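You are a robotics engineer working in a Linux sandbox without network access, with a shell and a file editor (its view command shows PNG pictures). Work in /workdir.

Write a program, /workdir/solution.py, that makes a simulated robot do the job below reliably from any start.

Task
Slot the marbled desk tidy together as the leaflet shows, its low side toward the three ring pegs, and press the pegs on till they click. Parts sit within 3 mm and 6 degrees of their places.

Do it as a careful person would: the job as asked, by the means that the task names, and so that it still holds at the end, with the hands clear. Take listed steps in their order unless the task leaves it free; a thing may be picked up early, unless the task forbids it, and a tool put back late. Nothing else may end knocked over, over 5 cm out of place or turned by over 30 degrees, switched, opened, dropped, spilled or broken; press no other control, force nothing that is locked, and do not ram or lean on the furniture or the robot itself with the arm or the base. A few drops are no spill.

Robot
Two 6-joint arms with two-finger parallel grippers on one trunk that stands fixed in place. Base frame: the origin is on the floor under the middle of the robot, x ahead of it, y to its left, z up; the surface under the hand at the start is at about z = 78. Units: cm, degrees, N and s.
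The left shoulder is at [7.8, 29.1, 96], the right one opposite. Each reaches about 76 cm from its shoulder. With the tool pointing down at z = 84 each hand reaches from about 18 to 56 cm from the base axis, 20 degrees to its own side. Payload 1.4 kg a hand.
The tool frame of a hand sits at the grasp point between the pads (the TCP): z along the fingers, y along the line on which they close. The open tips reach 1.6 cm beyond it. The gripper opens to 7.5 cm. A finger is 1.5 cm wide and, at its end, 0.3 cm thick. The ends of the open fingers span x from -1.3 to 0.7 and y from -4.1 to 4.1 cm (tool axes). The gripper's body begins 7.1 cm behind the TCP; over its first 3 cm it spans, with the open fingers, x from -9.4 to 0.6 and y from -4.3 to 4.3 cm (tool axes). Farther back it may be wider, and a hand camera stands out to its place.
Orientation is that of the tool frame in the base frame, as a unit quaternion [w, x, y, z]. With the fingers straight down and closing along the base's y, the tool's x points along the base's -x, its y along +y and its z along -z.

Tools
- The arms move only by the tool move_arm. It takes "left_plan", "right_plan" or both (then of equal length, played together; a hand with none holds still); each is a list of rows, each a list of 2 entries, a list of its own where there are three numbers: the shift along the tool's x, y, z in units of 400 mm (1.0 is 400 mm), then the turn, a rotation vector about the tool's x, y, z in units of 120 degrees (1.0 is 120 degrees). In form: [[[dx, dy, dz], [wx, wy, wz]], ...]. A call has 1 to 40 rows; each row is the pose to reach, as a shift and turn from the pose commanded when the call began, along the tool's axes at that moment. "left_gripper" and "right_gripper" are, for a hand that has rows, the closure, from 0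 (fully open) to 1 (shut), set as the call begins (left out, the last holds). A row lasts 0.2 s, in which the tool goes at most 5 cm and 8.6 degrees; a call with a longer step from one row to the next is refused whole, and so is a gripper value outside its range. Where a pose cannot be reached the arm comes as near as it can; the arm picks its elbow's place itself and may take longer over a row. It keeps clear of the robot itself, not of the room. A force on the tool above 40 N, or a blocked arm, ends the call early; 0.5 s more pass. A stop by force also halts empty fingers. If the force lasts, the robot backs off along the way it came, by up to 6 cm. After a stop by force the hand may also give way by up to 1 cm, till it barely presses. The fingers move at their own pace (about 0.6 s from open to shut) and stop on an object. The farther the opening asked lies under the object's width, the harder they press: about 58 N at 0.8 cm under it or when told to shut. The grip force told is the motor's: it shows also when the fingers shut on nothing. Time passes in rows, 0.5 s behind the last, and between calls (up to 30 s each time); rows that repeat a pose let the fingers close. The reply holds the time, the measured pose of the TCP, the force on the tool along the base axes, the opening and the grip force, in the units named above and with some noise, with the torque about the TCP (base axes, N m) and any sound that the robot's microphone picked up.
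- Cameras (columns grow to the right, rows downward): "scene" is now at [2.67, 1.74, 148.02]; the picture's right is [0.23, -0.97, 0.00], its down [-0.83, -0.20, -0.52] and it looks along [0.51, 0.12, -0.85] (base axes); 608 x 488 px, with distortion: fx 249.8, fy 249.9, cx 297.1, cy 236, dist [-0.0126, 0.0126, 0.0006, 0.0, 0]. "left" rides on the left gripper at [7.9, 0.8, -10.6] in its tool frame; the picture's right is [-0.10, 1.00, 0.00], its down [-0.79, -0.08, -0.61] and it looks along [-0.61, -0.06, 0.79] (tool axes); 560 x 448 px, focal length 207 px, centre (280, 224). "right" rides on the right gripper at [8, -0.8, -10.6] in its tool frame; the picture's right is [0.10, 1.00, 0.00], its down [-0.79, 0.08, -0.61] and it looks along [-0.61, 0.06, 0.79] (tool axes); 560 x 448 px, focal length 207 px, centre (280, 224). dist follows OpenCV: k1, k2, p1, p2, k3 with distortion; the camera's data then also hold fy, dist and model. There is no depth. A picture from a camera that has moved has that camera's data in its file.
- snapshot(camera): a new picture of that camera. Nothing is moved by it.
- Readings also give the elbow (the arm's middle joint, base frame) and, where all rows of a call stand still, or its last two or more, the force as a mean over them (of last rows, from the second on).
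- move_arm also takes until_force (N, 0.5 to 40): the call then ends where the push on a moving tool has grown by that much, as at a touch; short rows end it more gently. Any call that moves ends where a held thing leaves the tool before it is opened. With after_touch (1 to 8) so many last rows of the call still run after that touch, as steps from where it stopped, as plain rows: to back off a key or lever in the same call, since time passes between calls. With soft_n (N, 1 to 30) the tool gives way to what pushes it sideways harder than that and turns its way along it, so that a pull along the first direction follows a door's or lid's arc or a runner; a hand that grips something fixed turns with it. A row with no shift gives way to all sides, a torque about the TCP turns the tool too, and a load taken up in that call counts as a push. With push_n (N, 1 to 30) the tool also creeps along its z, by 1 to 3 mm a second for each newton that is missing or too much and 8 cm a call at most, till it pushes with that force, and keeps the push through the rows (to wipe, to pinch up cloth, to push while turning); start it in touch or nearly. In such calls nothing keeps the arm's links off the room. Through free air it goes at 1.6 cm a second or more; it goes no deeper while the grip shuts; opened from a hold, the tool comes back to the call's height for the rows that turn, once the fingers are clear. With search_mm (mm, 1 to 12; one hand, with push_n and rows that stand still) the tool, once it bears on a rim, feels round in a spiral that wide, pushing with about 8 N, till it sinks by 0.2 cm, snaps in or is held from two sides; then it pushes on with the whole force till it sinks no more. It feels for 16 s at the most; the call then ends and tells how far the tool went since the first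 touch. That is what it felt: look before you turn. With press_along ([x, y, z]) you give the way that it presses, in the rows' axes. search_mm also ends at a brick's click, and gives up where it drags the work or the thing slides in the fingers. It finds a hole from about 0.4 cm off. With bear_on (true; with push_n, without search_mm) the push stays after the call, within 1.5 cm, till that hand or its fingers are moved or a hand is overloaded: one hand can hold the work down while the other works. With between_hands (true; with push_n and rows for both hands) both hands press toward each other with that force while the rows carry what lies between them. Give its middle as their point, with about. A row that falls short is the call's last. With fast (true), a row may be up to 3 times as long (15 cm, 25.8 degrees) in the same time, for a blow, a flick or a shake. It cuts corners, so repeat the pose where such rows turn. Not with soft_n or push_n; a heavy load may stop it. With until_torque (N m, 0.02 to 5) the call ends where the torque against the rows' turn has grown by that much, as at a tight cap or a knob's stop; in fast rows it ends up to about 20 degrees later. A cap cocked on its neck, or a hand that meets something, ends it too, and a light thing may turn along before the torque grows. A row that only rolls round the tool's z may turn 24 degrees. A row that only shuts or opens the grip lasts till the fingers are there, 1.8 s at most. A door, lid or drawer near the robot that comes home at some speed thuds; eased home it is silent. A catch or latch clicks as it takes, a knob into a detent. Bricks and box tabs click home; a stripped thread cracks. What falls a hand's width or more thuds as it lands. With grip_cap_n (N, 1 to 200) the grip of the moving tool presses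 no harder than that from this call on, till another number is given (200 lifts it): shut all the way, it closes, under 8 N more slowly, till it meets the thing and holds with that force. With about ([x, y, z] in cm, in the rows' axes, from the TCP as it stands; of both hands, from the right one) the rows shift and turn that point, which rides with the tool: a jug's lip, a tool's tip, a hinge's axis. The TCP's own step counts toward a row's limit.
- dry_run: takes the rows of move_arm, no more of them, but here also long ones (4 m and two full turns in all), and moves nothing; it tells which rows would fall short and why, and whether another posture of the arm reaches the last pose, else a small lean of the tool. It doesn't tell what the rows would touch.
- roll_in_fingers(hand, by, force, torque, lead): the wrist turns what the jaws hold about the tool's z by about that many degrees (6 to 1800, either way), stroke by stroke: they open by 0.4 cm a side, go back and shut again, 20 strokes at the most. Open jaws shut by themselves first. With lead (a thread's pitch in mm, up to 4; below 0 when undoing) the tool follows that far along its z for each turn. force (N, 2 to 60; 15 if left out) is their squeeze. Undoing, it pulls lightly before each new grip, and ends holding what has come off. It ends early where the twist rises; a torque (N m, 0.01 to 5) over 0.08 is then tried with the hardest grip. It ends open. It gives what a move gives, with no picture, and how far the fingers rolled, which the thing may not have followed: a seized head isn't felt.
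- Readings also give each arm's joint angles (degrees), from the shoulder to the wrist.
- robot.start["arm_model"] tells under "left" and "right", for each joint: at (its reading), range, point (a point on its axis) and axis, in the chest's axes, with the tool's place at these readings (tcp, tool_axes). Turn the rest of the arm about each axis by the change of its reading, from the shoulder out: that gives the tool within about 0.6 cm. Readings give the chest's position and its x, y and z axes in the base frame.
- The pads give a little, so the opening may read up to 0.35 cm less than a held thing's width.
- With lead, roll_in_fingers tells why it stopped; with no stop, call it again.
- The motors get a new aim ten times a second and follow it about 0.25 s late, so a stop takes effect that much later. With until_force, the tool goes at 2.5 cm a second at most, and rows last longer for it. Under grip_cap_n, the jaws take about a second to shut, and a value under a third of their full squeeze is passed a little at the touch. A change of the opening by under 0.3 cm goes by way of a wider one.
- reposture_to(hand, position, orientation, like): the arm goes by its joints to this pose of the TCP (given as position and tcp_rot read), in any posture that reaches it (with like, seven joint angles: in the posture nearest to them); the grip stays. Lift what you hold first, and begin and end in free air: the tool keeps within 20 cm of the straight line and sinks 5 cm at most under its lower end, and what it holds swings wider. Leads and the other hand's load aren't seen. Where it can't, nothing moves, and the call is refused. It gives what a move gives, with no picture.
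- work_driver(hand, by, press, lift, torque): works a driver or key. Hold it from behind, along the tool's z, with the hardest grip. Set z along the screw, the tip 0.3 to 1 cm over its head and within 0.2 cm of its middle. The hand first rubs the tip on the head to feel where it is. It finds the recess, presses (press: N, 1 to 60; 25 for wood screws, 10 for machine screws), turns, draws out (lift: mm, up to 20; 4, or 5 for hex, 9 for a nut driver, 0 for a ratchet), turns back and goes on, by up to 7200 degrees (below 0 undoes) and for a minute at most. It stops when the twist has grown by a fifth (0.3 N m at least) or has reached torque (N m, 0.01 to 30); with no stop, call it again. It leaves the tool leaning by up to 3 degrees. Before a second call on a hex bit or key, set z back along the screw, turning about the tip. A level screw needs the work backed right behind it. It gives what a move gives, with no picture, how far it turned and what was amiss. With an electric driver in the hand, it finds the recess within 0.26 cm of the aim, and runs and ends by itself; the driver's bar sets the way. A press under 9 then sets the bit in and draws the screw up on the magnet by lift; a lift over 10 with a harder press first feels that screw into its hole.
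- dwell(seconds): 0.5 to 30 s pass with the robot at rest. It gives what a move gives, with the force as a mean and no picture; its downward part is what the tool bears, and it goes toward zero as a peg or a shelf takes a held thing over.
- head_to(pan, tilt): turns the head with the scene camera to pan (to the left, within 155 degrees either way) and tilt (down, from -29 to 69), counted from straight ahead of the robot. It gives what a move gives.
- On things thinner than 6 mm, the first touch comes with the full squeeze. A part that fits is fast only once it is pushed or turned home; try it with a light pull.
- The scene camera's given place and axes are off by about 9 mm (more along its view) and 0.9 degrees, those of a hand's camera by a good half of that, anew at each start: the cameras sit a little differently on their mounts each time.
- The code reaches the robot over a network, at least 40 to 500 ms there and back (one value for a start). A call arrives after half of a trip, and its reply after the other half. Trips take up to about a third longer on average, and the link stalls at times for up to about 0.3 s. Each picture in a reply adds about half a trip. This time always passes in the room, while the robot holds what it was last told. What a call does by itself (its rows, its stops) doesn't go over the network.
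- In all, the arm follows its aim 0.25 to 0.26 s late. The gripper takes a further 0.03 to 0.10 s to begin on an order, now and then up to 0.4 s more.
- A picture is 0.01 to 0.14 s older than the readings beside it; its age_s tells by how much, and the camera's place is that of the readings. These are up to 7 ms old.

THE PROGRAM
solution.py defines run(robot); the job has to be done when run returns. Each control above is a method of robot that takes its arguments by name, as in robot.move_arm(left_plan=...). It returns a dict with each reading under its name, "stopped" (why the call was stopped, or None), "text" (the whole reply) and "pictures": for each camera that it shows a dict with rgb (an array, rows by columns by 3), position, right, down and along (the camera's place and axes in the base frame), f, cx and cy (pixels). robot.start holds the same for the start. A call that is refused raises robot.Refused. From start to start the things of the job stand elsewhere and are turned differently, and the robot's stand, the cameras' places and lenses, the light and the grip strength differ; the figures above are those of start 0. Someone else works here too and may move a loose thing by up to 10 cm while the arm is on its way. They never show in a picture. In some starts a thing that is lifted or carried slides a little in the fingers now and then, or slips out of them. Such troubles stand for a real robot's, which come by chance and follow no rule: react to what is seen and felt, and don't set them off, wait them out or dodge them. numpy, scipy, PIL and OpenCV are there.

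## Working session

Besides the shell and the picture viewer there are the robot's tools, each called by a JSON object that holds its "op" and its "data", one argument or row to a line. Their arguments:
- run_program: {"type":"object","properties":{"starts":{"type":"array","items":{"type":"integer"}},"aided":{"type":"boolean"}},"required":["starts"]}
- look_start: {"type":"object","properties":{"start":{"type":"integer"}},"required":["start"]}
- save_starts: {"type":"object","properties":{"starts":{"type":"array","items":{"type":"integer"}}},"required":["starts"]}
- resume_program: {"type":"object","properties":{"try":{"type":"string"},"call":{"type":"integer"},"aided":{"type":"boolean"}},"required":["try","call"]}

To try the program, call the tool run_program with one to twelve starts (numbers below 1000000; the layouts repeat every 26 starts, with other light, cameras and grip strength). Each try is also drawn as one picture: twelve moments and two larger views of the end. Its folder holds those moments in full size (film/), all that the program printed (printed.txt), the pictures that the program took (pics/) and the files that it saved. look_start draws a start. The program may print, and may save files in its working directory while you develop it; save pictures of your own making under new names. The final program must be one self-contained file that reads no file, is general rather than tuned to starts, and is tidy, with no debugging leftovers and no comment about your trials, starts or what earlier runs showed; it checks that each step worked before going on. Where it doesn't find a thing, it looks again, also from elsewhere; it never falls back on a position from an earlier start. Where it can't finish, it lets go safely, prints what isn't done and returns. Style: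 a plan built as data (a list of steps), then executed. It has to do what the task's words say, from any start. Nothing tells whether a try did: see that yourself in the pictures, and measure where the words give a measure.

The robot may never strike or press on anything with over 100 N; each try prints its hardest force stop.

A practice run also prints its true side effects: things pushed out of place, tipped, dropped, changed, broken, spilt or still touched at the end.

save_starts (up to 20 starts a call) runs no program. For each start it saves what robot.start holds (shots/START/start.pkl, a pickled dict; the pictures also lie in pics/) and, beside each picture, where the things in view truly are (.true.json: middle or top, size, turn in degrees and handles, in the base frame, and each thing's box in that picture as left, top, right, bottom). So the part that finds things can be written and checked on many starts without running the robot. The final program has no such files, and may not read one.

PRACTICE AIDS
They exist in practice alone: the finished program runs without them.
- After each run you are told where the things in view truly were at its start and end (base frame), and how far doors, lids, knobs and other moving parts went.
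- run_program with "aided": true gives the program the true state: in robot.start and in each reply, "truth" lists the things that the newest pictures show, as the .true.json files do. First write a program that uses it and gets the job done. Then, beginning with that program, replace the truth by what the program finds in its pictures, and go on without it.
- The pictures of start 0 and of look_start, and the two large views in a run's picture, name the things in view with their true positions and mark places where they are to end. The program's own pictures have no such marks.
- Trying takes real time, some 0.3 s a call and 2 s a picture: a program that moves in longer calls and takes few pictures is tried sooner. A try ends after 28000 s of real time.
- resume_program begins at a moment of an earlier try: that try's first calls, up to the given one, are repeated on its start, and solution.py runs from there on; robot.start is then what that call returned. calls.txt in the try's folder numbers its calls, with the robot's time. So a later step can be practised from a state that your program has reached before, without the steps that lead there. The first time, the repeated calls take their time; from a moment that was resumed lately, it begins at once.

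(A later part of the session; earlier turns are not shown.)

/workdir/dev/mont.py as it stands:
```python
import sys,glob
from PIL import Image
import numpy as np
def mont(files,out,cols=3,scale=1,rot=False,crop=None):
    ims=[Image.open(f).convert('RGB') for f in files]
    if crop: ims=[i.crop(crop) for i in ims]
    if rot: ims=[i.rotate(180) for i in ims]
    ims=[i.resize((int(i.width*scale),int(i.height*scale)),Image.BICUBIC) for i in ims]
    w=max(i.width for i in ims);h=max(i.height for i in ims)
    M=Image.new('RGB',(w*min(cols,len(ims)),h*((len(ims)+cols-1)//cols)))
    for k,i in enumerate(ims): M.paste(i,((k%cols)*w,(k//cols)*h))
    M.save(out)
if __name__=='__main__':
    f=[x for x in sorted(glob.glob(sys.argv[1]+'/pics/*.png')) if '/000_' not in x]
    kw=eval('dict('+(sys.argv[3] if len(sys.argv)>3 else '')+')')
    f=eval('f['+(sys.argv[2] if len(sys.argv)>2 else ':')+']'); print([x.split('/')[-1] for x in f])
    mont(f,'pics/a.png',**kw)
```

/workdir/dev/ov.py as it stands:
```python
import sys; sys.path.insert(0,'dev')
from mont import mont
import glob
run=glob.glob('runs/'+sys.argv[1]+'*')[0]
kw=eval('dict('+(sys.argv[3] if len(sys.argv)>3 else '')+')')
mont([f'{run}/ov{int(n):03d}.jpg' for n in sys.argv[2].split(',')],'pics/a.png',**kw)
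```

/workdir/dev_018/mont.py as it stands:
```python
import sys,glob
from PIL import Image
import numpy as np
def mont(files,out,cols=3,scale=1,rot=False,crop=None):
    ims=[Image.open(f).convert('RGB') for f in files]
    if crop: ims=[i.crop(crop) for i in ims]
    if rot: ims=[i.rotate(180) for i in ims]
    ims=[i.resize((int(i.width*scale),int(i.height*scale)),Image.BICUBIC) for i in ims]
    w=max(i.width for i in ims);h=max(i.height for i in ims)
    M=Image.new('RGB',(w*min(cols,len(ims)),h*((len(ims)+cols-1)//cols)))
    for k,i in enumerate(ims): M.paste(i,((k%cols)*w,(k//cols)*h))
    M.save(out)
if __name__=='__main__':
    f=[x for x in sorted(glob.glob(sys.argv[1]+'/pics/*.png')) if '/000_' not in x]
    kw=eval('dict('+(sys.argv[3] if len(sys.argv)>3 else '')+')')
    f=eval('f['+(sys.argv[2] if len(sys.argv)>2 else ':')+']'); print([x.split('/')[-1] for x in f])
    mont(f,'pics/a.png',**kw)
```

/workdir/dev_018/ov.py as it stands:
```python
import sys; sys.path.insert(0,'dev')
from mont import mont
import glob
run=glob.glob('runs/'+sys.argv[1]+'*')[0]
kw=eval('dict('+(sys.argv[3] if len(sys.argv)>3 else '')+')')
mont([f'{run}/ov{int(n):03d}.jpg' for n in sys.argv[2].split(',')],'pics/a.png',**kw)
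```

{"op": "run_program", "data": {
  "starts": [56,61,64,65,68,69,70,72,73,74,75,77]
}}

```text
start 56: the program ran to its end; ended at 639 s after 386 calls; force stops 0; side effects: none; picture: runs/027_start56/film.png
truly, at the start (base frame, cm): tidy base middle [45.6, 28.1, 79.2], turned -166.0 degrees; long panel middle [34.6, -2.2, 81.7], turned 1.0 degrees; long panel middle [34.7, -11.0, 82.5], turned 1.0 degrees; long panel middle [34.5, 6.6, 83.2], turned 1.0 degrees; cross panel middle [34.4, 11.0, 83.1], turned 1.0 degrees; cross panel middle [34.5, 2.2, 83.1], turned 1.0 degrees; cross panel middle [34.6, -6.6, 83.1], turned -179.0 degrees; cross panel middle [34.7, -15.4, 83.1], turned 1.0 degrees; ring peg middle [27.1, -20.8, 80.0], turned -91.0 degrees; ring peg middle [31.3, -19.5, 80.0], turned 98.0 degrees; ring peg middle [49.4, 4.8, 79.1], turned -18.0 degrees; dial middle [52.5, -56.0, 82.8], turned to 0.0 degrees (shut 0.0, open 355.0); panel board middle [34.6, -4.8, 79.4], turned -89.0 degrees; kitchen timer middle [52.5, -56.0, 79.7], turned -90.0 degrees; rose charm middle [61.5, 16.5, 78.5], turned -90.0 degrees; heart charm middle [60.1, 11.1, 78.5], turned -90.0 degrees
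truly, at the end (base frame, cm): tidy base middle [39.7, 35.8, 79.1], turned -125.0 degrees; long panel middle [37.3, 37.5, 81.7], turned 55.0 degrees; long panel middle [40.7, 35.0, 82.5], turned 55.0 degrees; long panel middle [44.1, 32.6, 83.2], turned 55.0 degrees; cross panel middle [42.0, 36.8, 83.8], turned -35.0 degrees; cross panel middle [36.9, 29.7, 83.8], turned -35.0 degrees; cross panel middle [39.4, 33.3, 83.8], turned -35.0 degrees; cross panel middle [34.5, 10.9, 83.1], turned 1.0 degrees; ring peg middle [27.1, -20.8, 80.0], turned -91.0 degrees; ring peg middle [31.3, -19.5, 80.0], turned 98.0 degrees; ring peg middle [49.4, 4.8, 79.1], turned -18.0 degrees; dial middle [52.5, -56.0, 82.8], turned to 0.0 degrees (shut 0.0, open 355.0); kitchen timer middle [52.5, -56.0, 79.7], turned -90.0 degrees; panel board middle [34.6, -4.8, 79.4], turned -89.0 degrees; steel beaker middle [64.5, -38.2, 81.5], turned -90.0 degrees; rose charm middle [61.5, 16.5, 78.5], turned -90.0 degrees
truly, parts that move: dial turns from 0 (shut) to 355 (open) degrees: 0 at the start, 0 to 0 on the way, 0 at the end; kitchen scale tare button slides from 0 (shut) to 2 (open) mm: -0 at the start, -0 to -0 on the way, -0 at the end
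  the base is not where it was
  the teal panel sticks on its way down
  the teal panel sticks on its way down
  the teal panel sticks on its way down
  the teal panel sticks on its way down
  the teal panel sticks on its way down
NOT DONE slot in the second outer cross panel
  the left arm fell short

start 61: the program ran to its end; ended at 964 s after 533 calls; force stops 0; side effects: none; picture: runs/027_start61/film.png
truly, at the start (base frame, cm): tidy base middle [46.0, 29.2, 79.1], turned 103.0 degrees; long panel middle [46.2, -9.0, 81.7], turned -4.0 degrees; long panel middle [45.6, -17.8, 82.5], turned -4.0 degrees; long panel middle [46.8, -0.2, 83.2], turned -4.0 degrees; cross panel middle [47.1, 4.2, 83.1], turned -4.0 degrees; cross panel middle [46.5, -4.6, 83.1], turned -4.0 degrees; cross panel middle [45.9, -13.4, 83.1], turned 176.0 degrees; cross panel middle [45.3, -22.2, 83.1], turned -4.0 degrees; ring peg middle [59.9, -18.9, 79.1], turned 78.0 degrees; ring peg middle [59.4, -14.5, 79.1], turned 91.0 degrees; ring peg middle [37.2, -14.8, 80.0], turned 173.0 degrees; panel board middle [46.0, -11.6, 79.4], turned -94.0 degrees; dial middle [62.5, -61.0, 82.8], turned to 0.0 degrees (shut 0.0, open 355.0); kitchen timer middle [62.5, -61.0, 79.7], turned -90.0 degrees
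truly, at the end (base frame, cm): tidy base middle [47.3, 21.3, 79.1], turned -130.0 degrees; long panel middle [45.0, 23.3, 81.7], turned 50.0 degrees; long panel middle [48.2, 20.6, 82.5], turned 50.0 degrees; long panel middle [51.4, 17.8, 83.2], turned 50.0 degrees; cross panel middle [49.7, 22.2, 83.8], turned -41.0 degrees; cross panel middle [43.9, 15.5, 83.8], turned -41.0 degrees; cross panel middle [46.8, 18.9, 83.8], turned -41.0 degrees; cross panel middle [52.5, 25.6, 83.8], turned -41.0 degrees; ring peg middle [45.5, 28.6, 80.7], turned 112.0 degrees; ring peg middle [42.6, 25.3, 80.7], turned 118.0 degrees; ring peg middle [39.8, 21.9, 80.8], turned -162.0 degrees; panel board middle [46.1, -11.6, 79.4], turned -94.0 degrees; dial middle [62.5, -61.0, 82.8], turned to 0.0 degrees (shut 0.0, open 355.0); kitchen timer middle [62.5, -61.0, 79.7], turned -90.0 degrees
truly, parts that move: dial turns from 0 (shut) to 355 (open) degrees: 0 at the start, 0 to 0 on the way, 0 at the end
  the orange peg is not where it was
done 533

start 64: the program ran to its end; ended at 926 s after 626 calls; force stops 0; side effects: none; picture: runs/027_start64/film.png
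truly, at the start (base frame, cm): tidy base middle [47.5, 26.2, 79.1], turned 148.0 degrees; long panel middle [48.1, -6.8, 81.7], turned -2.0 degrees; long panel middle [47.8, -15.6, 82.5], turned -2.0 degrees; long panel middle [48.3, 1.9, 83.2], turned -2.0 degrees; cross panel middle [48.4, 6.3, 83.1], turned -2.0 degrees; cross panel middle [48.2, -2.5, 83.1], turned -2.0 degrees; cross panel middle [47.9, -11.2, 83.1], turned 178.0 degrees; cross panel middle [47.7, -20.0, 83.1], turned -2.0 degrees; ring peg middle [60.0, -22.0, 79.1], turned 127.0 degrees; ring peg middle [59.6, -14.0, 79.1], turned -104.0 degrees; ring peg middle [52.9, -25.7, 80.0], turned 72.0 degrees; panel board middle [48.0, -9.4, 79.4], turned -92.0 degrees; dial middle [62.5, -61.0, 82.8], turned to 0.0 degrees (shut 0.0, open 355.0); kitchen timer middle [62.5, -61.0, 79.7], turned -90.0 degrees
truly, at the end (base frame, cm): tidy base middle [47.9, 23.7, 79.1], turned -127.0 degrees; long panel middle [45.6, 25.5, 81.7], turned 52.0 degrees; long panel middle [48.9, 23.0, 82.5], turned 52.0 degrees; long panel middle [52.3, 20.4, 83.2], turned 52.0 degrees; cross panel middle [50.3, 24.7, 83.8], turned -38.0 degrees; cross panel middle [44.9, 17.8, 83.8], turned -37.0 degrees; cross panel middle [47.6, 21.2, 83.8], turned -37.0 degrees; cross panel middle [53.0, 28.2, 83.8], turned -37.0 degrees; ring peg middle [45.8, 30.9, 80.7], turned 161.0 degrees; ring peg middle [43.1, 27.4, 80.7], turned -56.0 degrees; ring peg middle [40.4, 24.0, 80.7], turned 109.0 degrees; panel board middle [47.8, -9.2, 79.4], turned -92.0 degrees; dial middle [62.5, -61.0, 82.8], turned to 0.0 degrees (shut 0.0, open 355.0); kitchen timer middle [62.5, -61.0, 79.7], turned -90.0 degrees
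truly, parts that move: dial turns from 0 (shut) to 355 (open) degrees: 0 at the start, 0 to 0 on the way, 0 at the end
  the purple peg is not where it was
done 626

start 65: the program ran to its end; ended at 1327 s after 761 calls; force stops 1, the hardest at 40 N; side effects: none; picture: runs/027_start65/film.png
truly, at the start (base frame, cm): tidy base middle [42.2, 31.3, 79.1], turned 73.0 degrees; long panel middle [40.7, -8.7, 81.7], turned 2.0 degrees; long panel middle [41.0, -17.5, 82.5], turned 2.0 degrees; long panel middle [40.4, 0.1, 83.2], turned 2.0 degrees; cross panel middle [40.2, 4.4, 83.1], turned 2.0 degrees; cross panel middle [40.5, -4.3, 83.1], turned 2.0 degrees; cross panel middle [40.9, -13.1, 83.1], turned -178.0 degrees; cross panel middle [41.2, -21.9, 83.1], turned 2.0 degrees; ring peg middle [36.3, -24.8, 80.0], turned -10.0 degrees; ring peg middle [50.6, -20.9, 80.0], turned 59.0 degrees; ring peg middle [45.3, 11.5, 79.1], turned -174.0 degrees; panel board middle [40.8, -11.3, 79.4], turned -88.0 degrees; dial middle [57.5, -61.0, 82.8], turned to 0.0 degrees (shut 0.0, open 355.0); kitchen timer middle [57.5, -61.0, 79.7], turned -90.0 degrees; heart charm middle [65.1, 6.1, 78.5], turned -90.0 degrees; rose charm middle [66.5, 11.5, 78.5], turned -90.0 degrees
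truly, at the end (base frame, cm): tidy base middle [41.0, 21.5, 79.1], turned -132.0 degrees; long panel middle [38.8, 23.5, 81.7], turned 48.0 degrees; long panel middle [41.9, 20.7, 82.5], turned 47.0 degrees; long panel middle [45.0, 17.9, 83.2], turned 47.0 degrees; cross panel middle [43.4, 22.3, 83.8], turned -43.0 degrees; cross panel middle [37.5, 15.9, 83.8], turned -43.0 degrees; cross panel middle [40.4, 19.1, 83.8], turned -43.0 degrees; cross panel middle [46.4, 25.5, 83.8], turned -43.0 degrees; ring peg middle [33.7, 22.3, 80.8], turned 13.0 degrees; ring peg middle [36.5, 25.6, 80.7], turned -96.0 degrees; ring peg middle [39.4, 28.9, 80.7], turned 112.0 degrees; panel board middle [43.5, -12.0, 79.4], turned -87.0 degrees; dial middle [57.5, -61.0, 82.8], turned to 0.0 degrees (shut 0.0, open 355.0); kitchen timer middle [57.5, -61.0, 79.7], turned -90.0 degrees; bottle top middle [60.2, 39.9, 79.1], turned -67.0 degrees; rose charm middle [66.5, 11.5, 78.5], turned -90.0 degrees
truly, parts that move: dial turns from 0 (shut) to 355 (open) degrees: 0 at the start, 0 to 0 on the way, 0 at the end
  the base is not where it was
  the left arm cannot reach far enough
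  the left arm cannot reach far enough
  the left arm cannot reach far enough
  the teal panel sticks on its way down
  the base is not where it was
  the base is not where it was
  the right arm was stopped (stopped in row 3 (right hand): the force on the tool passed its limit at 40 N (the readings are from after the stop); the commanded pose is now the measured one)
  the orange peg is not where it was
done 761

start 68: the program ran to its end; ended at 701 s after 471 calls; force stops 0; side effects: none; picture: runs/027_start68/film.png
truly, at the start (base frame, cm): tidy base middle [45.7, 33.4, 79.1], turned 13.0 degrees; long panel middle [48.5, -0.9, 81.7], turned 0.0 degrees; long panel middle [48.5, -9.7, 82.5], turned 0.0 degrees; long panel middle [48.5, 7.9, 83.2], turned 0.0 degrees; cross panel middle [48.5, 12.3, 83.1], turned 0.0 degrees; cross panel middle [48.5, 3.5, 83.1], turned 0.0 degrees; cross panel middle [48.5, -5.3, 83.1], turned 180.0 degrees; cross panel middle [48.5, -14.1, 83.1], turned 0.0 degrees; ring peg middle [40.5, -16.6, 80.0], turned 149.0 degrees; ring peg middle [59.8, -14.9, 79.1], turned 58.0 degrees; ring peg middle [36.9, 9.2, 79.1], turned -44.0 degrees; panel board middle [48.5, -3.5, 79.4], turned -90.0 degrees; dial middle [62.5, -56.0, 82.8], turned to 0.0 degrees (shut 0.0, open 355.0); kitchen timer middle [62.5, -56.0, 79.7], turned -90.0 degrees
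truly, at the end (base frame, cm): tidy base middle [48.1, 29.5, 79.1], turned -118.0 degrees; long panel middle [45.4, 30.9, 81.7], turned 62.0 degrees; long panel middle [49.1, 28.9, 82.5], turned 62.0 degrees; long panel middle [52.8, 26.9, 83.2], turned 62.0 degrees; cross panel middle [50.2, 30.9, 83.8], turned -28.0 degrees; cross panel middle [46.1, 23.1, 83.8], turned -28.0 degrees; cross panel middle [48.1, 27.0, 83.8], turned -28.0 degrees; cross panel middle [52.2, 34.7, 83.8], turned -28.0 degrees; ring peg middle [40.6, 28.4, 80.7], turned 175.0 degrees; ring peg middle [42.7, 32.3, 80.7], turned 93.0 degrees; ring peg middle [44.7, 36.2, 80.7], turned -39.0 degrees; dial middle [62.5, -56.0, 82.8], turned to 0.0 degrees (shut 0.0, open 355.0); panel board middle [48.7, -3.6, 79.4], turned -90.0 degrees; kitchen timer middle [62.5, -56.0, 79.7], turned -90.0 degrees; bottle top middle [65.2, 44.9, 79.1], turned -67.0 degrees
truly, parts that move: dial turns from 0 (shut) to 355 (open) degrees: 0 at the start, 0 to 0 on the way, 0 at the end
  the base is not where it was
done 471

start 69: the program ran to its end; ended at 928 s after 618 calls; force stops 0; side effects: none; picture: runs/027_start69/film.png
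truly, at the start (base frame, cm): tidy base middle [51.3, 10.6, 79.1], turned 160.0 degrees; long panel middle [50.0, -19.4, 81.7], turned 1.0 degrees; long panel middle [50.2, -28.2, 82.5], turned 1.0 degrees; long panel middle [49.8, -10.6, 83.2], turned 1.0 degrees; cross panel middle [49.7, -6.2, 83.1], turned 1.0 degrees; cross panel middle [49.9, -15.0, 83.1], turned 1.0 degrees; cross panel middle [50.1, -23.8, 83.1], turned -179.0 degrees; cross panel middle [50.3, -32.6, 83.1], turned 1.0 degrees; ring peg middle [36.9, -22.4, 79.1], turned 82.0 degrees; ring peg middle [59.1, -22.7, 80.0], turned 12.0 degrees; ring peg middle [37.6, -30.5, 79.1], turned 0.0 degrees; panel board middle [50.1, -22.0, 79.4], turned -89.0 degrees
truly, at the end (base frame, cm): tidy base middle [48.4, 10.8, 79.1], turned -142.0 degrees; long panel middle [46.6, 13.1, 81.7], turned 38.0 degrees; long panel middle [49.1, 9.8, 82.5], turned 38.0 degrees; long panel middle [51.7, 6.5, 83.2], turned 37.0 degrees; cross panel middle [50.9, 11.2, 83.8], turned -53.0 degrees; cross panel middle [43.9, 5.8, 83.8], turned -52.0 degrees; cross panel middle [47.4, 8.5, 83.8], turned -52.0 degrees; cross panel middle [54.4, 13.8, 83.8], turned -52.0 degrees; ring peg middle [41.2, 13.0, 80.8], turned 92.0 degrees; ring peg middle [44.7, 15.6, 80.7], turned 26.0 degrees; ring peg middle [48.2, 18.3, 80.7], turned 20.0 degrees; panel board middle [50.1, -22.0, 79.4], turned -89.0 degrees
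  the left arm fell short
done 618

start 70: the program ran to its end; ended at 741 s after 496 calls; force stops 1, the hardest at 48 N; side effects: none; picture: runs/027_start70/film.png
truly, at the start (base frame, cm): tidy base middle [43.2, 31.1, 79.1], turned -70.0 degrees; long panel middle [40.5, 2.2, 81.7], turned 1.0 degrees; long panel middle [40.6, -6.6, 82.5], turned 1.0 degrees; long panel middle [40.4, 11.0, 83.2], turned 1.0 degrees; cross panel middle [40.3, 15.4, 83.1], turned 1.0 degrees; cross panel middle [40.5, 6.6, 83.1], turned 1.0 degrees; cross panel middle [40.6, -2.2, 83.1], turned -179.0 degrees; cross panel middle [40.7, -11.0, 83.1], turned 1.0 degrees; ring peg middle [48.7, -9.7, 80.0], turned 88.0 degrees; ring peg middle [53.4, -14.5, 79.1], turned -60.0 degrees; ring peg middle [48.3, -16.1, 80.0], turned -5.0 degrees; panel board middle [40.6, -0.4, 79.4], turned -89.0 degrees; dial middle [57.5, -56.0, 82.8], turned to 0.0 degrees (shut 0.0, open 355.0); kitchen timer middle [57.5, -56.0, 79.7], turned -90.0 degrees; rose charm middle [66.5, 16.5, 78.5], turned -90.0 degrees; heart charm middle [65.1, 11.1, 78.5], turned -90.0 degrees
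truly, at the end (base frame, cm): tidy base middle [33.9, 34.0, 79.1], turned -124.0 degrees; long panel middle [31.4, 35.7, 81.7], turned 56.0 degrees; long panel middle [34.9, 33.4, 82.5], turned 56.0 degrees; long panel middle [38.4, 31.0, 83.2], turned 56.0 degrees; cross panel middle [36.2, 35.1, 83.8], turned -34.0 degrees; cross panel middle [31.3, 27.9, 83.8], turned -34.0 degrees; cross panel middle [33.7, 31.5, 83.8], turned -35.0 degrees; cross panel middle [38.6, 38.8, 83.8], turned -34.0 degrees; ring peg middle [31.3, 41.1, 80.7], turned 96.0 degrees; ring peg middle [28.9, 37.4, 80.8], turned -24.0 degrees; ring peg middle [33.4, 11.5, 80.0], turned -18.0 degrees; dial middle [57.5, -56.0, 82.8], turned to 0.0 degrees (shut 0.0, open 355.0); panel board middle [40.8, -0.6, 79.4], turned -90.0 degrees; kitchen timer middle [57.5, -56.0, 79.7], turned -90.0 degrees; bottle top middle [60.2, 44.9, 79.1], turned -67.0 degrees; bottle top middle [60.2, 48.7, 79.1], turned -90.0 degrees
truly, parts that move: dial turns from 0 (shut) to 355 (open) degrees: 0 at the start, 0 to 0 on the way, 0 at the end
  the left arm was stopped (stopped in row 7 (left hand): the force on the tool passed its limit at 48 N (the readings are from after the stop); the commanded pose is now the measured one)
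  the base is not where it was
  the left arm fell short
  the left arm fell short
  the left arm fell short
  the left arm fell short
NOT DONE press on the second orange peg

start 72: the program ran to its end; ended at 444 s after 258 calls; force stops 0; side effects: none; picture: runs/027_start72/film.png
truly, at the start (base frame, cm): tidy base middle [44.3, 27.7, 79.1], turned -93.0 degrees; long panel middle [45.9, -6.7, 81.7], turned -1.0 degrees; long panel middle [45.7, -15.5, 82.5], turned -1.0 degrees; long panel middle [46.1, 2.1, 83.2], turned -1.0 degrees; cross panel middle [46.2, 6.5, 83.1], turned -1.0 degrees; cross panel middle [46.0, -2.3, 83.1], turned -1.0 degrees; cross panel middle [45.8, -11.1, 83.1], turned 179.0 degrees; cross panel middle [45.6, -19.9, 83.1], turned -1.0 degrees; ring peg middle [59.0, -14.1, 79.1], turned -77.0 degrees; ring peg middle [46.5, -24.7, 80.0], turned -133.0 degrees; ring peg middle [37.4, -20.1, 80.0], turned -141.0 degrees; panel board middle [45.8, -9.3, 79.4], turned -91.0 degrees; dial middle [62.5, -61.0, 82.8], turned to 0.0 degrees (shut 0.0, open 355.0); kitchen timer middle [62.5, -61.0, 79.7], turned -90.0 degrees
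truly, at the end (base frame, cm): tidy base middle [45.4, 23.7, 79.1], turned -127.0 degrees; long panel middle [43.0, 25.5, 81.7], turned 53.0 degrees; long panel middle [46.3, 22.9, 82.5], turned 53.0 degrees; long panel middle [49.7, 20.3, 83.2], turned 53.0 degrees; cross panel middle [47.7, 24.7, 83.8], turned -38.0 degrees; cross panel middle [42.3, 17.7, 83.8], turned -38.0 degrees; cross panel middle [45.0, 21.2, 83.8], turned -38.0 degrees; cross panel middle [45.6, -19.8, 83.1], turned -1.0 degrees; ring peg middle [59.0, -14.1, 79.1], turned -77.0 degrees; ring peg middle [37.4, -20.0, 80.0], turned -141.0 degrees; panel board middle [45.8, -9.2, 79.4], turned -91.0 degrees; bottle top middle [65.2, 39.9, 79.1], turned -67.0 degrees; rose charm middle [71.5, 11.5, 78.5], turned -90.0 degrees; heart charm middle [70.1, 6.1, 78.5], turned -90.0 degrees; bottle top middle [65.2, 43.7, 79.1], turned -90.0 degrees; bottle top middle [68.8, 39.9, 79.1], turned -21.0 degrees
truly, parts that move: dial turns from 0 (shut) to 355 (open) degrees: 0 at the start, 0 to 0 on the way, 0 at the end
  the left arm cannot get above its work
  the left arm cannot get above its work
  the left arm cannot get above its work
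  the left arm cannot get above its work
  the left arm cannot get above its work
  the left arm cannot get above its work
NOT DONE slot in the second outer cross panel
  the left arm cannot get above its work
  the left arm cannot get above its work
  the left arm cannot get above its work
  the left arm cannot get above its work
  the left arm cannot get above its work
  the left arm cannot get above its work

start 73: the program ran to its end; ended at 735 s after 445 calls; force stops 0; side effects: none; picture: runs/027_start73/film.png
truly, at the start (base frame, cm): tidy base middle [41.4, 33.3, 79.1], turned 27.0 degrees; long panel middle [43.5, -0.9, 81.7], turned 0.0 degrees; long panel middle [43.5, -9.7, 82.5], turned 0.0 degrees; long panel middle [43.5, 7.9, 83.2], turned 0.0 degrees; cross panel middle [43.5, 12.3, 83.1], turned 0.0 degrees; cross panel middle [43.5, 3.5, 83.1], turned 0.0 degrees; cross panel middle [43.5, -5.3, 83.1], turned 180.0 degrees; cross panel middle [43.5, -14.1, 83.1], turned 0.0 degrees; ring peg middle [31.9, 6.7, 79.1], turned 139.0 degrees; ring peg middle [30.9, -20.6, 79.1], turned 57.0 degrees; ring peg middle [29.4, -12.2, 79.1], turned 108.0 degrees; panel board middle [43.5, -3.5, 79.4], turned -90.0 degrees; dial middle [57.5, -56.0, 82.8], turned to 0.0 degrees (shut 0.0, open 355.0); kitchen timer middle [57.5, -56.0, 79.7], turned -90.0 degrees; heart charm middle [65.1, 11.1, 78.5], turned -90.0 degrees; rose charm middle [66.5, 16.5, 78.5], turned -90.0 degrees
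truly, at the end (base frame, cm): tidy base middle [42.6, 29.6, 79.1], turned -121.0 degrees; long panel middle [40.0, 31.1, 81.7], turned 59.0 degrees; long panel middle [43.6, 29.0, 82.5], turned 59.0 degrees; long panel middle [47.2, 26.8, 83.2], turned 59.0 degrees; cross panel middle [44.8, 30.9, 83.8], turned -31.0 degrees; cross panel middle [40.3, 23.3, 83.8], turned -31.0 degrees; cross panel middle [42.5, 27.1, 83.8], turned -31.0 degrees; cross panel middle [47.0, 34.7, 83.8], turned -31.0 degrees; ring peg middle [35.1, 28.9, 80.7], turned 152.0 degrees; ring peg middle [37.3, 32.7, 80.7], turned 88.0 degrees; ring peg middle [39.6, 36.5, 80.7], turned 138.0 degrees; dial middle [57.5, -56.0, 82.8], turned to 0.0 degrees (shut 0.0, open 355.0); kitchen timer middle [57.5, -56.0, 79.7], turned -90.0 degrees; panel board middle [43.5, -3.5, 79.4], turned -90.0 degrees; bottle top middle [60.2, 44.9, 79.1], turned -67.0 degrees; bottle top middle [60.2, 48.7, 79.1], turned -90.0 degrees
truly, parts that move: dial turns from 0 (shut) to 355 (open) degrees: 0 at the start, 0 to 0 on the way, 0 at the end; kitchen scale tare button slides from 0 (shut) to 2 (open) mm: -0 at the start, -0 to -0 on the way, -0 at the end
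  the rack is not where it was
  the left arm cannot reach far enough
  the left arm cannot reach far enough
done 445

start 74: the program ran to its end; ended at 690 s after 449 calls; force stops 0; side effects: none; picture: runs/027_start74/film.png
truly, at the start (base frame, cm): tidy base middle [38.5, 37.5, 79.1], turned -175.0 degrees; long panel middle [38.5, -0.9, 81.7], turned 0.0 degrees; long panel middle [38.5, -9.7, 82.5], turned 0.0 degrees; long panel middle [38.5, 7.9, 83.2], turned 0.0 degrees; cross panel middle [38.5, 12.3, 83.1], turned 0.0 degrees; cross panel middle [38.5, 3.5, 83.1], turned 0.0 degrees; cross panel middle [38.5, -5.3, 83.1], turned 180.0 degrees; cross panel middle [38.5, -14.1, 83.1], turned 0.0 degrees; ring peg middle [25.3, -7.0, 79.1], turned 69.0 degrees; ring peg middle [49.4, -18.9, 79.1], turned -143.0 degrees; ring peg middle [37.0, -17.7, 80.0], turned 25.0 degrees; panel board middle [38.5, -3.5, 79.4], turned -90.0 degrees; dial middle [52.5, -56.0, 82.8], turned to 0.0 degrees (shut 0.0, open 355.0); kitchen timer middle [52.5, -56.0, 79.7], turned -90.0 degrees; heart charm middle [60.1, 11.1, 78.5], turned -90.0 degrees; rose charm middle [61.5, 16.5, 78.5], turned -90.0 degrees
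truly, at the end (base frame, cm): tidy base middle [41.0, 29.6, 79.1], turned -118.0 degrees; long panel middle [38.4, 30.9, 81.7], turned 62.0 degrees; long panel middle [42.1, 29.0, 82.5], turned 62.0 degrees; long panel middle [45.9, 27.1, 83.2], turned 62.0 degrees; cross panel middle [43.2, 30.9, 83.8], turned -27.0 degrees; cross panel middle [39.1, 23.2, 83.8], turned -27.0 degrees; cross panel middle [41.1, 27.1, 83.8], turned -27.0 degrees; cross panel middle [45.2, 34.8, 83.8], turned -27.0 degrees; ring peg middle [37.7, 36.3, 80.7], turned 103.0 degrees; ring peg middle [35.6, 32.4, 80.7], turned -92.0 degrees; ring peg middle [33.6, 28.5, 80.7], turned 54.0 degrees; dial middle [52.5, -56.0, 82.8], turned to 0.0 degrees (shut 0.0, open 355.0); kitchen timer middle [52.5, -56.0, 79.7], turned -90.0 degrees; panel board middle [38.6, -3.6, 79.4], turned -90.0 degrees; bottle top middle [55.2, 44.9, 79.1], turned -67.0 degrees; steel beaker middle [64.5, -38.2, 81.5], turned -90.0 degrees
truly, parts that move: dial turns from 0 (shut) to 355 (open) degrees: 0 at the start, 0 to 0 on the way, 0 at the end
  the base is not where it was
done 449

start 75: the program ran to its end; ended at 711 s after 433 calls; force stops 0; side effects: none; picture: runs/027_start75/film.png
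truly, at the start (base frame, cm): tidy base middle [46.4, 32.6, 79.1], turned 70.0 degrees; long panel middle [48.7, 0.6, 81.7], turned 0.0 degrees; long panel middle [48.7, -8.2, 82.5], turned 0.0 degrees; long panel middle [48.7, 9.4, 83.2], turned 0.0 degrees; cross panel middle [48.6, 13.8, 83.1], turned 0.0 degrees; cross panel middle [48.7, 5.0, 83.1], turned 0.0 degrees; cross panel middle [48.7, -3.8, 83.1], turned -180.0 degrees; cross panel middle [48.7, -12.6, 83.1], turned 0.0 degrees; ring peg middle [44.3, -17.0, 80.0], turned -84.0 degrees; ring peg middle [48.4, -16.9, 80.0], turned 97.0 degrees; ring peg middle [36.6, -14.5, 79.1], turned 35.0 degrees; panel board middle [48.7, -2.0, 79.4], turned -90.0 degrees; dial middle [62.5, -56.0, 82.8], turned to 0.0 degrees (shut 0.0, open 355.0); kitchen timer middle [62.5, -56.0, 79.7], turned -90.0 degrees
truly, at the end (base frame, cm): tidy base middle [47.5, 30.9, 79.1], turned -117.0 degrees; long panel middle [44.9, 32.3, 81.7], turned 63.0 degrees; long panel middle [48.6, 30.4, 82.5], turned 63.0 degrees; long panel middle [52.3, 28.4, 83.2], turned 63.0 degrees; cross panel middle [49.6, 32.3, 83.8], turned -28.0 degrees; cross panel middle [45.6, 24.5, 83.8], turned -28.0 degrees; cross panel middle [47.6, 28.4, 83.8], turned -28.0 degrees; cross panel middle [51.6, 36.2, 83.8], turned -28.0 degrees; ring peg middle [44.1, 37.6, 80.7], turned -36.0 degrees; ring peg middle [42.1, 33.7, 80.8], turned 118.0 degrees; ring peg middle [40.1, 29.8, 80.7], turned 57.0 degrees; dial middle [62.5, -56.0, 82.8], turned to 0.0 degrees (shut 0.0, open 355.0); panel board middle [48.7, -1.9, 79.4], turned -90.0 degrees; kitchen timer middle [62.5, -56.0, 79.7], turned -90.0 degrees; bottle top middle [65.2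, 44.9, 79.1], turned -67.0 degrees
truly, parts that move: dial turns from 0 (shut) to 355 (open) degrees: 0 at the start, 0 to 0 on the way, 0 at the end
  the orange peg is not where it was
done 433

start 77: the program ran to its end; ended at 692 s after 444 calls; force stops 5, the hardest at 42 N; side effects: none; picture: runs/027_start77/film.png
truly, at the start (base frame, cm): tidy base middle [46.7, 29.8, 79.1], turned -169.0 degrees; long panel middle [49.4, -2.2, 81.7], turned 0.0 degrees; long panel middle [49.4, -11.0, 82.5], turned 0.0 degrees; long panel middle [49.5, 6.6, 83.2], turned 0.0 degrees; cross panel middle [49.6, 11.0, 83.1], turned 0.0 degrees; cross panel middle [49.5, 2.2, 83.1], turned 0.0 degrees; cross panel middle [49.4, -6.6, 83.1], turned 180.0 degrees; cross panel middle [49.3, -15.4, 83.1], turned 0.0 degrees; ring peg middle [39.9, -21.7, 80.0], turned 31.0 degrees; ring peg middle [35.3, -16.0, 79.1], turned -126.0 degrees; ring peg middle [36.1, -9.0, 79.1], turned -23.0 degrees; panel board middle [49.4, -4.8, 79.4], turned -90.0 degrees; dial middle [62.5, -61.0, 82.8], turned to 0.0 degrees (shut 0.0, open 355.0); kitchen timer middle [62.5, -61.0, 79.7], turned -90.0 degrees
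truly, at the end (base frame, cm): tidy base middle [37.0, 32.2, 79.0], turned -160.0 degrees; long panel middle [36.0, 35.0, 81.7], turned 20.0 degrees; long panel middle [37.4, 31.0, 82.4], turned 20.0 degrees; long panel middle [38.8, 27.1, 83.2], turned 20.0 degrees; cross panel middle [39.5, 31.7, 83.7], turned -70.0 degrees; cross panel middle [31.2, 28.8, 83.6], turned -70.0 degrees; cross panel middle [35.4, 30.3, 83.7], turned -70.0 degrees; cross panel middle [43.6, 33.2, 83.8], turned -70.0 degrees; ring peg middle [39.8, -21.4, 80.0], turned 31.0 degrees; ring peg middle [35.3, -16.0, 79.1], turned -126.0 degrees; ring peg middle [36.1, -9.0, 79.1], turned -23.0 degrees; panel board middle [49.4, -4.5, 79.4], turned -91.0 degrees; dial middle [62.5, -61.0, 82.8], turned to 0.0 degrees (shut 0.0, open 355.0); bottle top middle [65.2, 39.9, 79.1], turned -67.0 degrees; kitchen timer middle [62.5, -61.0, 79.7], turned -90.0 degrees
truly, parts that move: dial turns from 0 (shut) to 355 (open) degrees: 0 at the start, 0 to 0 on the way, 0 at the end
  the yellow panel cannot be lifted clear
  the teal panel cannot be lifted clear
  the base is not where it was
  the base is not where it was
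  the base is not where it was
  the left arm was stopped (stopped in row 10 (left hand): the force on the tool passed its limit at 42 N (the readings are from after the stop); the commanded pose is now the measured one)
  the left arm was stopped (stopped in row 13 (left hand): the arm was blocked (hand on something outside); the commanded pose is now the measured one)
  the left arm was stopped (stopped in row 9 (left hand): the force on the tool passed its limit at 42 N (the readings are from after the stop); the commanded pose is now the measured one)
  the left arm was stopped (stopped in row 9 (left hand): the force on the tool passed its limit at 42 N (the readings are from after the stop); the commanded pose is now the measured one)
  the left arm was stopped (stopped in row 12 (left hand): the force on the tool passed its limit at 40 N (the readings are from after the stop); the commanded pose is now the measured one)
  the left arm was stopped (stopped in row 10 (left hand): the force on the tool passed its limit at 42 N (the readings are from after the stop); the commanded pose is now the measured one)
NOT DONE press on the first orange peg
```

```bash
cd /workdir; cat > dev/lg.sh <<'E'
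#!/bin/bash
# lg.sh RUN_START from to  -> events only
awk -v a=${2:-0} -v b=${3:-9999} '$1>=a && $1<=b' runs/$1/log.txt | grep -v " see \| dry \| examine\| patches" | cut -c1-${4:-170}
E
chmod +x dev/lg.sh; dev/lg.sh 027_start56 240 330; grep -B4 "not where" runs/027_start56/log.txt | cut -c1-150; dev/lg.sh 027_start56 375 400 300
```

```text
241  402 down 1.6 [-0.07  0.03  1.58  0.   -0.23 -0.21] [-0.4 -0.9  2.4]
243  404 down -0.15 [-0.02 -0.    0.11 -0.32  0.04 -0.16] [-4.9  0.9  7.6]
249  412 INSPECT teal panel [ 0.01 -0.    0.02  0.11  0.03 -0.1 ]
249  412 ===== 7 fit_cross [6, -6.6, -25]
259  433 gripped 0.43 51.9 [-1.4  1.5 -0.1]
265  451 TROUBLE the base is not where it was
268  455 choose left base [('0.55', 263), ('0.34', 176), ('0.41', 190), ('0.13', 66), ('0.19', 91), ('0.18', 84)] [42.5  36.17 79.5 ] -95.0
271  470 choose left base [('0.73', 215), ('0.40', 122), ('0.37', 111), ('0.25', 80), ('0.24', 27), ('0.20', 62)] [38.   34.66 79.5 ] -125.00000000000003
284  494 down 7.2 [-0.07  0.01  7.32  0.02 -0.16  0.27] [0.4 0.4 1.4]
286  497 down 5.7 [-0.08  0.04  5.74  0.13  0.27  0.22] [-0.2  0.5  1.1]
288  500 down 4.2 [-0.05 -0.03  4.12 -0.24  0.26 -0.26] [-3.1 -2.   0.6]
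289  502    REPLY None ['the left forearm leant on something, up to 11 N']
290  502 SURPRISE [-0.15  0.2   0.1  -0.85 -1.51  0.17]
290  502 down 2.8 [ 0.19  0.17  3.59  2.54 -1.87  0.07] [-2.2 -1.1 10.8]
290  502 TROUBLE the teal panel sticks on its way down
291  505    REPLY None ['the left forearm leant on something, up to 11 N']
292  508    REPLY None ['the left forearm leant on something, up to 11 N']
294  510 SURPRISE [ 0.04  0.06 -0.11  0.61  0.6  -0.38]
303  518 down 7.2 [-0.1   0.03  7.38  0.1   0.07  0.18] [0.4 1.2 1.8]
305  521 down 5.7 [ 0.02  0.02  5.71 -0.04  0.24 -0.17] [-1.1  0.7  1. ]
307  524 down 4.2 [ 0.1  -0.04  4.11 -0.02 -0.2  -0.13] [-0.7 -0.3  0.9]
308  526    REPLY None ['the left forearm leant on something, up to 13 N']
309  526 down 2.8 [ 0.86  0.09  3.83  1.02 -3.03 -0.14] [-3.1 -4.8  9.5]
309  526 TROUBLE the teal panel sticks on its way down
310  528    REPLY None ['the left forearm leant on something, up to 13 N']
311  531    REPLY None ['the left forearm leant on something, up to 12 N']
322  541 down 7.2 [-0.03 -0.15  7.45  0.08  0.23 -0.05] [-0.9 -1.1 -0.2]
324  544 down 5.7 [ 0.01 -0.07  5.59  0.03  0.33 -0.18] [ 0.1 -0.3  1. ]
326  546 down 4.2 [ 0.02  0.04  4.15 -0.18 -0.09 -0.07] [-0.1 -1.6  3. ]
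327  549    REPLY None ['the left forearm leant on something, up to 13 N']
328  549 down 2.8 [ 0.85  0.11  3.88  1.07 -3.39  0.08] [-2.7 -1.9  9.2]
328  549 TROUBLE the teal panel sticks on its way down
329  551    REPLY None ['the left forearm leant on something, up to 14 N']
330  554    REPLY None ['the left forearm leant on something, up to 12 N']
259  433 gripped 0.43 51.9 [-1.4  1.5 -0.1]
260  433 see left rack 0.96 181 [ 0.01 -0.01  0.04 -0.   -0.06  0.07]
265  451 see left base 0.03 16 [-0.07 -0.08 -0.08 -0.04  0.    0.04]
265  451 see left base 0.05 25 [0.   1.34 0.08 0.06 0.02 6.19]
265  451 TROUBLE the base is not where it was
377  620 HOVER [0.1  0.06 2.47 0.2  4.04 0.28]
379  623 RAILS [-0.28  0.06  1.34  0.26  0.73 -0.43] [ 2.3 -2.2  0.1]
380  625 down [ 0.02  0.09 -0.02  0.26  0.05  0.02] [-1.4 -0.5 11.1]
384  631    REPLY None ['left hand out of reach, approached as far as the arm can: row 4 (row 4: the arm would meet the other arm; short by 1.1 cm and 0.0 degrees)']
384  631 TROUBLE the left arm fell short
386  639 real time 1600.8666789531708 cpu 105.841109404
```

```bash
cd /workdir; dev/lg.sh 027_start77 0 999 150 | grep -v "HOVER\|CORNER\|DOWN\| down "; grep -B3 "not where" runs/027_start77/log.txt | cut -c1-150
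```

```text
  0    0 ===== 0 survey []
  2    2 choose scene rack [('0.76', 202), ('0.76', 203), ('0.76', 202), ('0.76', 203), ('0.76', 201), ('0.46', 123)] [48.   -5.75 78.9 ] 0.0
  3    2 choose left base [('1.00', 111), ('0.56', 77), ('0.70', 77), ('1.00', 111), ('0.48', 60), ('0.70', 77)] [46.57 29.66 79.5 ] -170.0
  3    2 ===== 1 fit_long ['blue', -135]
  3    2 turn -56.87140206309678 -56.87140206309678
 12   16 GROOVES 0.0 [-0.11  0.22 -0.62 -0.27  0.21 -0.26] [-2.3  0.4  7.3] 3.91
 17   20 GROOVES -0.13141165982282957 [-0.07 -0.22 -0.62 -0.07 -0.26  0.23] [ 4.2  0.3 10.2] 3.91
 23   26 GROOVES -0.0018105255405501675 [-0.02 -0.08 -0.21  0.61  0.12 -0.04] [-5.7 -0.3  0.3] 3.91
 24   27 gripped 3.59 50.8 [-5.  -0.6 -0.1]
 26   32 turned 3.59 50.5 [ 6.1 -0.4  1.5]
 38   46 gripped 0.42 51.1 [ 2.8 -1.2  0.6]
 61   76 INSPECT blue panel [ 0.   -0.02 -0.05 -0.07 -0.13 -0.  ]
 61   76 ===== 2 fit_long ['yellow', -135]
 74  100 gripped 0.42 50.6 [-5.6  6.4  0. ]
 75  100 TROUBLE the yellow panel cannot be lifted clear
 88  123 RECONSIDER left blue panel [51.26  0.07 83.  ] [ 0.   0.   0.   8.3  0.  -0. ]
 96  134 INSPECT yellow panel [-0.02  0.01 -0.03  0.   -0.09  0.1 ]
 96  134 ===== 3 fit_long ['pink', -135]
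109  157 gripped 0.42 51.0 [-3.4  1.9 -0.2]
131  193 INSPECT pink panel [ 0.01  0.01 -0.02  0.   -0.06  0.03]
131  193 ===== 4 fit_cross [4, 2.2, -135]
148  223 INSPECT blue panel [ 0.02  0.02  0.07  0.03 -0.13 -0.09]
162  244 gripped 0.4 50.7 [-6.4  5.6 -0.5]
163  244 TROUBLE the teal panel cannot be lifted clear
201  303 INSPECT teal panel [-0.01  0.02  0.06  0.13  0.16 -0.01]
201  303 ===== 5 fit_cross [0, -2.2, -25]
201  303 turn 107.7725044306552 107.7725044306552
209  320 gripped 0.42 50.8 [-2.1  0.6  0.6]
211  328 turned 0.42 51.0 [-3.   0.   0.2]
222  341 gripped 0.42 51.3 [ 0.8 -1.   0.8]
228  354 SURPRISE [-0.23 -0.77 -0.3  -0.31  0.23 -0.08]
228  354 SURPRISE [ 1.76 -1.5   0.1  -0.15 -0.23  4.63]
228  354 TROUBLE the base is not where it was
231  358 choose left base [('0.54', 240), ('0.25', 117), ('0.26', 115), ('0.29', 94), ('0.20', 92), ('0.55', 244)] [49.11 29.16 79.5 ] -100.0
234  371 choose left base [('0.84', 122), ('0.39', 66), ('0.29', 29), ('0.18', 35), ('0.33', 40), ('0.22', 36)] [41.65 31.43 79.5 ] -155.0000000000000
262  408 INSPECT teal panel [ 0.04  0.01  0.07 -0.28  0.03  0.03]
262  408 ===== 6 fit_cross [2, 6.6, -25]
262  408 turn 37.94757222710092 37.94757222710092
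272  429 gripped 0.42 50.6 [-3.2  0.2 -0.1]
274  434 turned 0.42 51.1 [ 0.4 -1.2 10.7]
277  437 SURPRISE [ 0.2   0.81  0.82 -1.03 -0.15 -2.02]
277  437 SURPRISE [-0.06  0.74  0.83 -2.02 -0.06 -1.91]
277  437 TROUBLE the base is not where it was
279  441 choose left base [('0.44', 225), ('0.59', 286), ('0.38', 165), ('0.60', 288), ('0.40', 143), ('0.45', 119)] [46.9  31.45 79.5 ] -125.00000000
286  456 gripped 0.42 50.8 [ 1.5 -0.6  2.4]
315  490 INSPECT teal panel [ 0.05  0.04  0.02  0.61 -0.28 -0.32]
315  490 ===== 7 fit_cross [6, -6.6, -25]
323  508 gripped 0.42 50.8 [-2.4  2.7  0.5]
329  525 SURPRISE [-0.63  1.66  0.03 -0.13  0.    7.3 ]
329  525 TROUBLE the base is not where it was
332  528 choose left base [('0.14', 71), ('0.11', 58), ('0.13', 61), ('0.11', 51), ('0.14', 74), ('0.11', 34)] [48.5  30.08 79.5 ] -114.99999999999997
335  544 choose left base [('0.27', 97), ('0.22', 66), ('0.25', 85), ('0.17', 48), ('0.11', 12), ('0.13', 33)] [34.87 32.35 79.5 ] -149.99999999999997
337  550 choose left base [('0.73', 262), ('0.42', 135), ('0.30', 87), ('0.17', 29), ('0.21', 23), ('0.30', 64)] [35.62 30.84 79.5 ] -149.999999999999
364  587 INSPECT teal panel [-0.03 -0.01  0.05  0.04  0.2  -0.12]
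364  587 ===== 8 fit_peg [0, -25]
364  587 turn 34.982472796330626 34.982472796330626
373  607 gripped 0.42 51.1 [ 0.2 -0.1  0.3]
375  610    REPLY stopped in row 10 (left hand): the force on the tool passed its limit at 42 N (the readings are from after the stop); the commanded 
375  610 TROUBLE the left arm was stopped (stopped in row 10 (left hand): the force on the tool passed its limit at 42 N (the readings are from after 
378  614 turn 34.468522534884414 34.468522534884414
385  621 gripped 0.42 50.7 [-0.2  0.8 -0.1]
387  625    REPLY stopped in row 13 (left hand): the arm was blocked (hand on something outside); the commanded pose is now the measured one ['stopped
387  625 TROUBLE the left arm was stopped (stopped in row 13 (left hand): the arm was blocked (hand on something outside); the commanded pose is now t
390  629 turn 35.018838559100914 35.018838559100914
399  638 gripped 0.42 51.2 [ 0.7 -0.6  0.6]
401  641    REPLY stopped in row 9 (left hand): the force on the tool passed its limit at 42 N (the readings are from after the stop); the commanded p
401  641 TROUBLE the left arm was stopped (stopped in row 9 (left hand): the force on the tool passed its limit at 42 N (the readings are from after t
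404  645 turn 38.13792635561549 38.13792635561549
411  652 gripped 0.42 50.7 [-5.2 -0.1  3. ]
413  655    REPLY stopped in row 9 (left hand): the force on the tool passed its limit at 42 N (the readings are from after the stop); the commanded p
413  655 TROUBLE the left arm was stopped (stopped in row 9 (left hand): the force on the tool passed its limit at 42 N (the readings are from after t
416  658 turn 38.691994022239555 38.691994022239555
425  667 gripped 0.42 51.1 [-1.9  0.  -0.7]
427  671    REPLY stopped in row 12 (left hand): the force on the tool passed its limit at 40 N (the readings are from after the stop); the commanded 
427  671 TROUBLE the left arm was stopped (stopped in row 12 (left hand): the force on the tool passed its limit at 40 N (the readings are from after 
430  675 turn 39.596854419511175 39.596854419511175
437  683 gripped 0.42 51.1 [-3.2  0.5 -0.3]
439  686    REPLY stopped in row 10 (left hand): the force on the tool passed its limit at 42 N (the readings are from after the stop); the commanded 
439  686 TROUBLE the left arm was stopped (stopped in row 10 (left hand): the force on the tool passed its limit at 42 N (the readings are from after 
442  690 NOT DONE
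444  692 real time 1778.6027417182922 cpu 139.192235558
228  354 see left base 0.26 124 [ 1.73 -1.52  0.1  -0.09 -0.29  4.3 ]
228  354 SURPRISE [ 1.76 -1.5   0.1  -0.15 -0.23  4.63]
228  354 see left base 0.26 122 [ 1.78 -1.48  0.09 -0.28  0.07  5.05]
228  354 TROUBLE the base is not where it was
--
277  437 see left base 0.28 140 [-0.06  0.74  0.83 -2.02 -0.06 -1.91]
277  437 SURPRISE [-0.06  0.74  0.83 -2.02 -0.06 -1.91]
277  437 see left base 0.36 177 [-0.05  0.68  0.77 -2.77 -0.21 -1.94]
277  437 TROUBLE the base is not where it was
--
329  525 see left base 0.07 33 [-0.43 -0.01 -0.21 -0.    0.22  0.04]
329  525 SURPRISE [-0.63  1.66  0.03 -0.13  0.    7.3 ]
329  525 see left base 0.14 67 [-1.07 -1.16  0.31  0.2   0.21  7.64]
329  525 TROUBLE the base is not where it was
```

```bash
cd /workdir; python3 dev/ov.py 027_start77 214,228,234,273,277,329,337,374,378 'cols=3,scale=0.47'; sed -n '/^22[2-8] /p;/^27[2-7] /p;/^32[3-9] /p' runs/027_start77/log.txt | cut -c1-160
```

```text
222  341 gripped 0.42 51.3 [ 0.8 -1.   0.8]
223  341 see left rack 0.74 193 [-0.    0.01 -0.02  0.07  0.   -0.01]
228  354 SURPRISE [-0.23 -0.77 -0.3  -0.31  0.23 -0.08]
228  354 see left base 0.26 124 [ 1.73 -1.52  0.1  -0.09 -0.29  4.3 ]
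228  354 SURPRISE [ 1.76 -1.5   0.1  -0.15 -0.23  4.63]
228  354 see left base 0.26 122 [ 1.78 -1.48  0.09 -0.28  0.07  5.05]
228  354 TROUBLE the base is not where it was
272  429 gripped 0.42 50.6 [-3.2  0.2 -0.1]
273  429 see left base 0.68 360 [-0.01  0.14 -0.    0.03  0.05 -0.19]
274  434 turned 0.42 51.1 [ 0.4 -1.2 10.7]
277  437 SURPRISE [ 0.2   0.81  0.82 -1.03 -0.15 -2.02]
277  437 see left base 0.28 140 [-0.06  0.74  0.83 -2.02 -0.06 -1.91]
277  437 SURPRISE [-0.06  0.74  0.83 -2.02 -0.06 -1.91]
277  437 see left base 0.36 177 [-0.05  0.68  0.77 -2.77 -0.21 -1.94]
277  437 TROUBLE the base is not where it was
323  508 gripped 0.42 50.8 [-2.4  2.7  0.5]
324  508 see left rack 0.68 102 [ 0.07  0.03  0.02 -0.07 -0.01 -0.14]
329  525 see left base 0.07 33 [-0.43 -0.01 -0.21 -0.    0.22  0.04]
329  525 SURPRISE [-0.63  1.66  0.03 -0.13  0.    7.3 ]
329  525 see left base 0.14 67 [-1.07 -1.16  0.31  0.2   0.21  7.64]
329  525 TROUBLE the base is not where it wasTraceback (most recent call last):
  File "/workdir/dev/ov.py", line 6, in <module>
    mont([f'{run}/ov{int(n):03d}.jpg' for n in sys.argv[2].split(',')],'pics/a.png',**kw)
    ~~~~^^^^^^^^^^^^^^^^^^^^^^^^^^^^^^^^^^^^^^^^^^^^^^^^^^^^^^^^^^^^^^^^^^^^^^^^^^^^^^^^^
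  File "/workdir/dev/mont.py", line 5, in mont
    ims=[Image.open(f).convert('RGB') for f in files]
         ~~~~~~~~~~^^^
    fp = builtins.open(filename, "rb")
FileNotFoundError: [Errno 2] No such file or directory: 'runs/027_start77/ov378.jpg'
```

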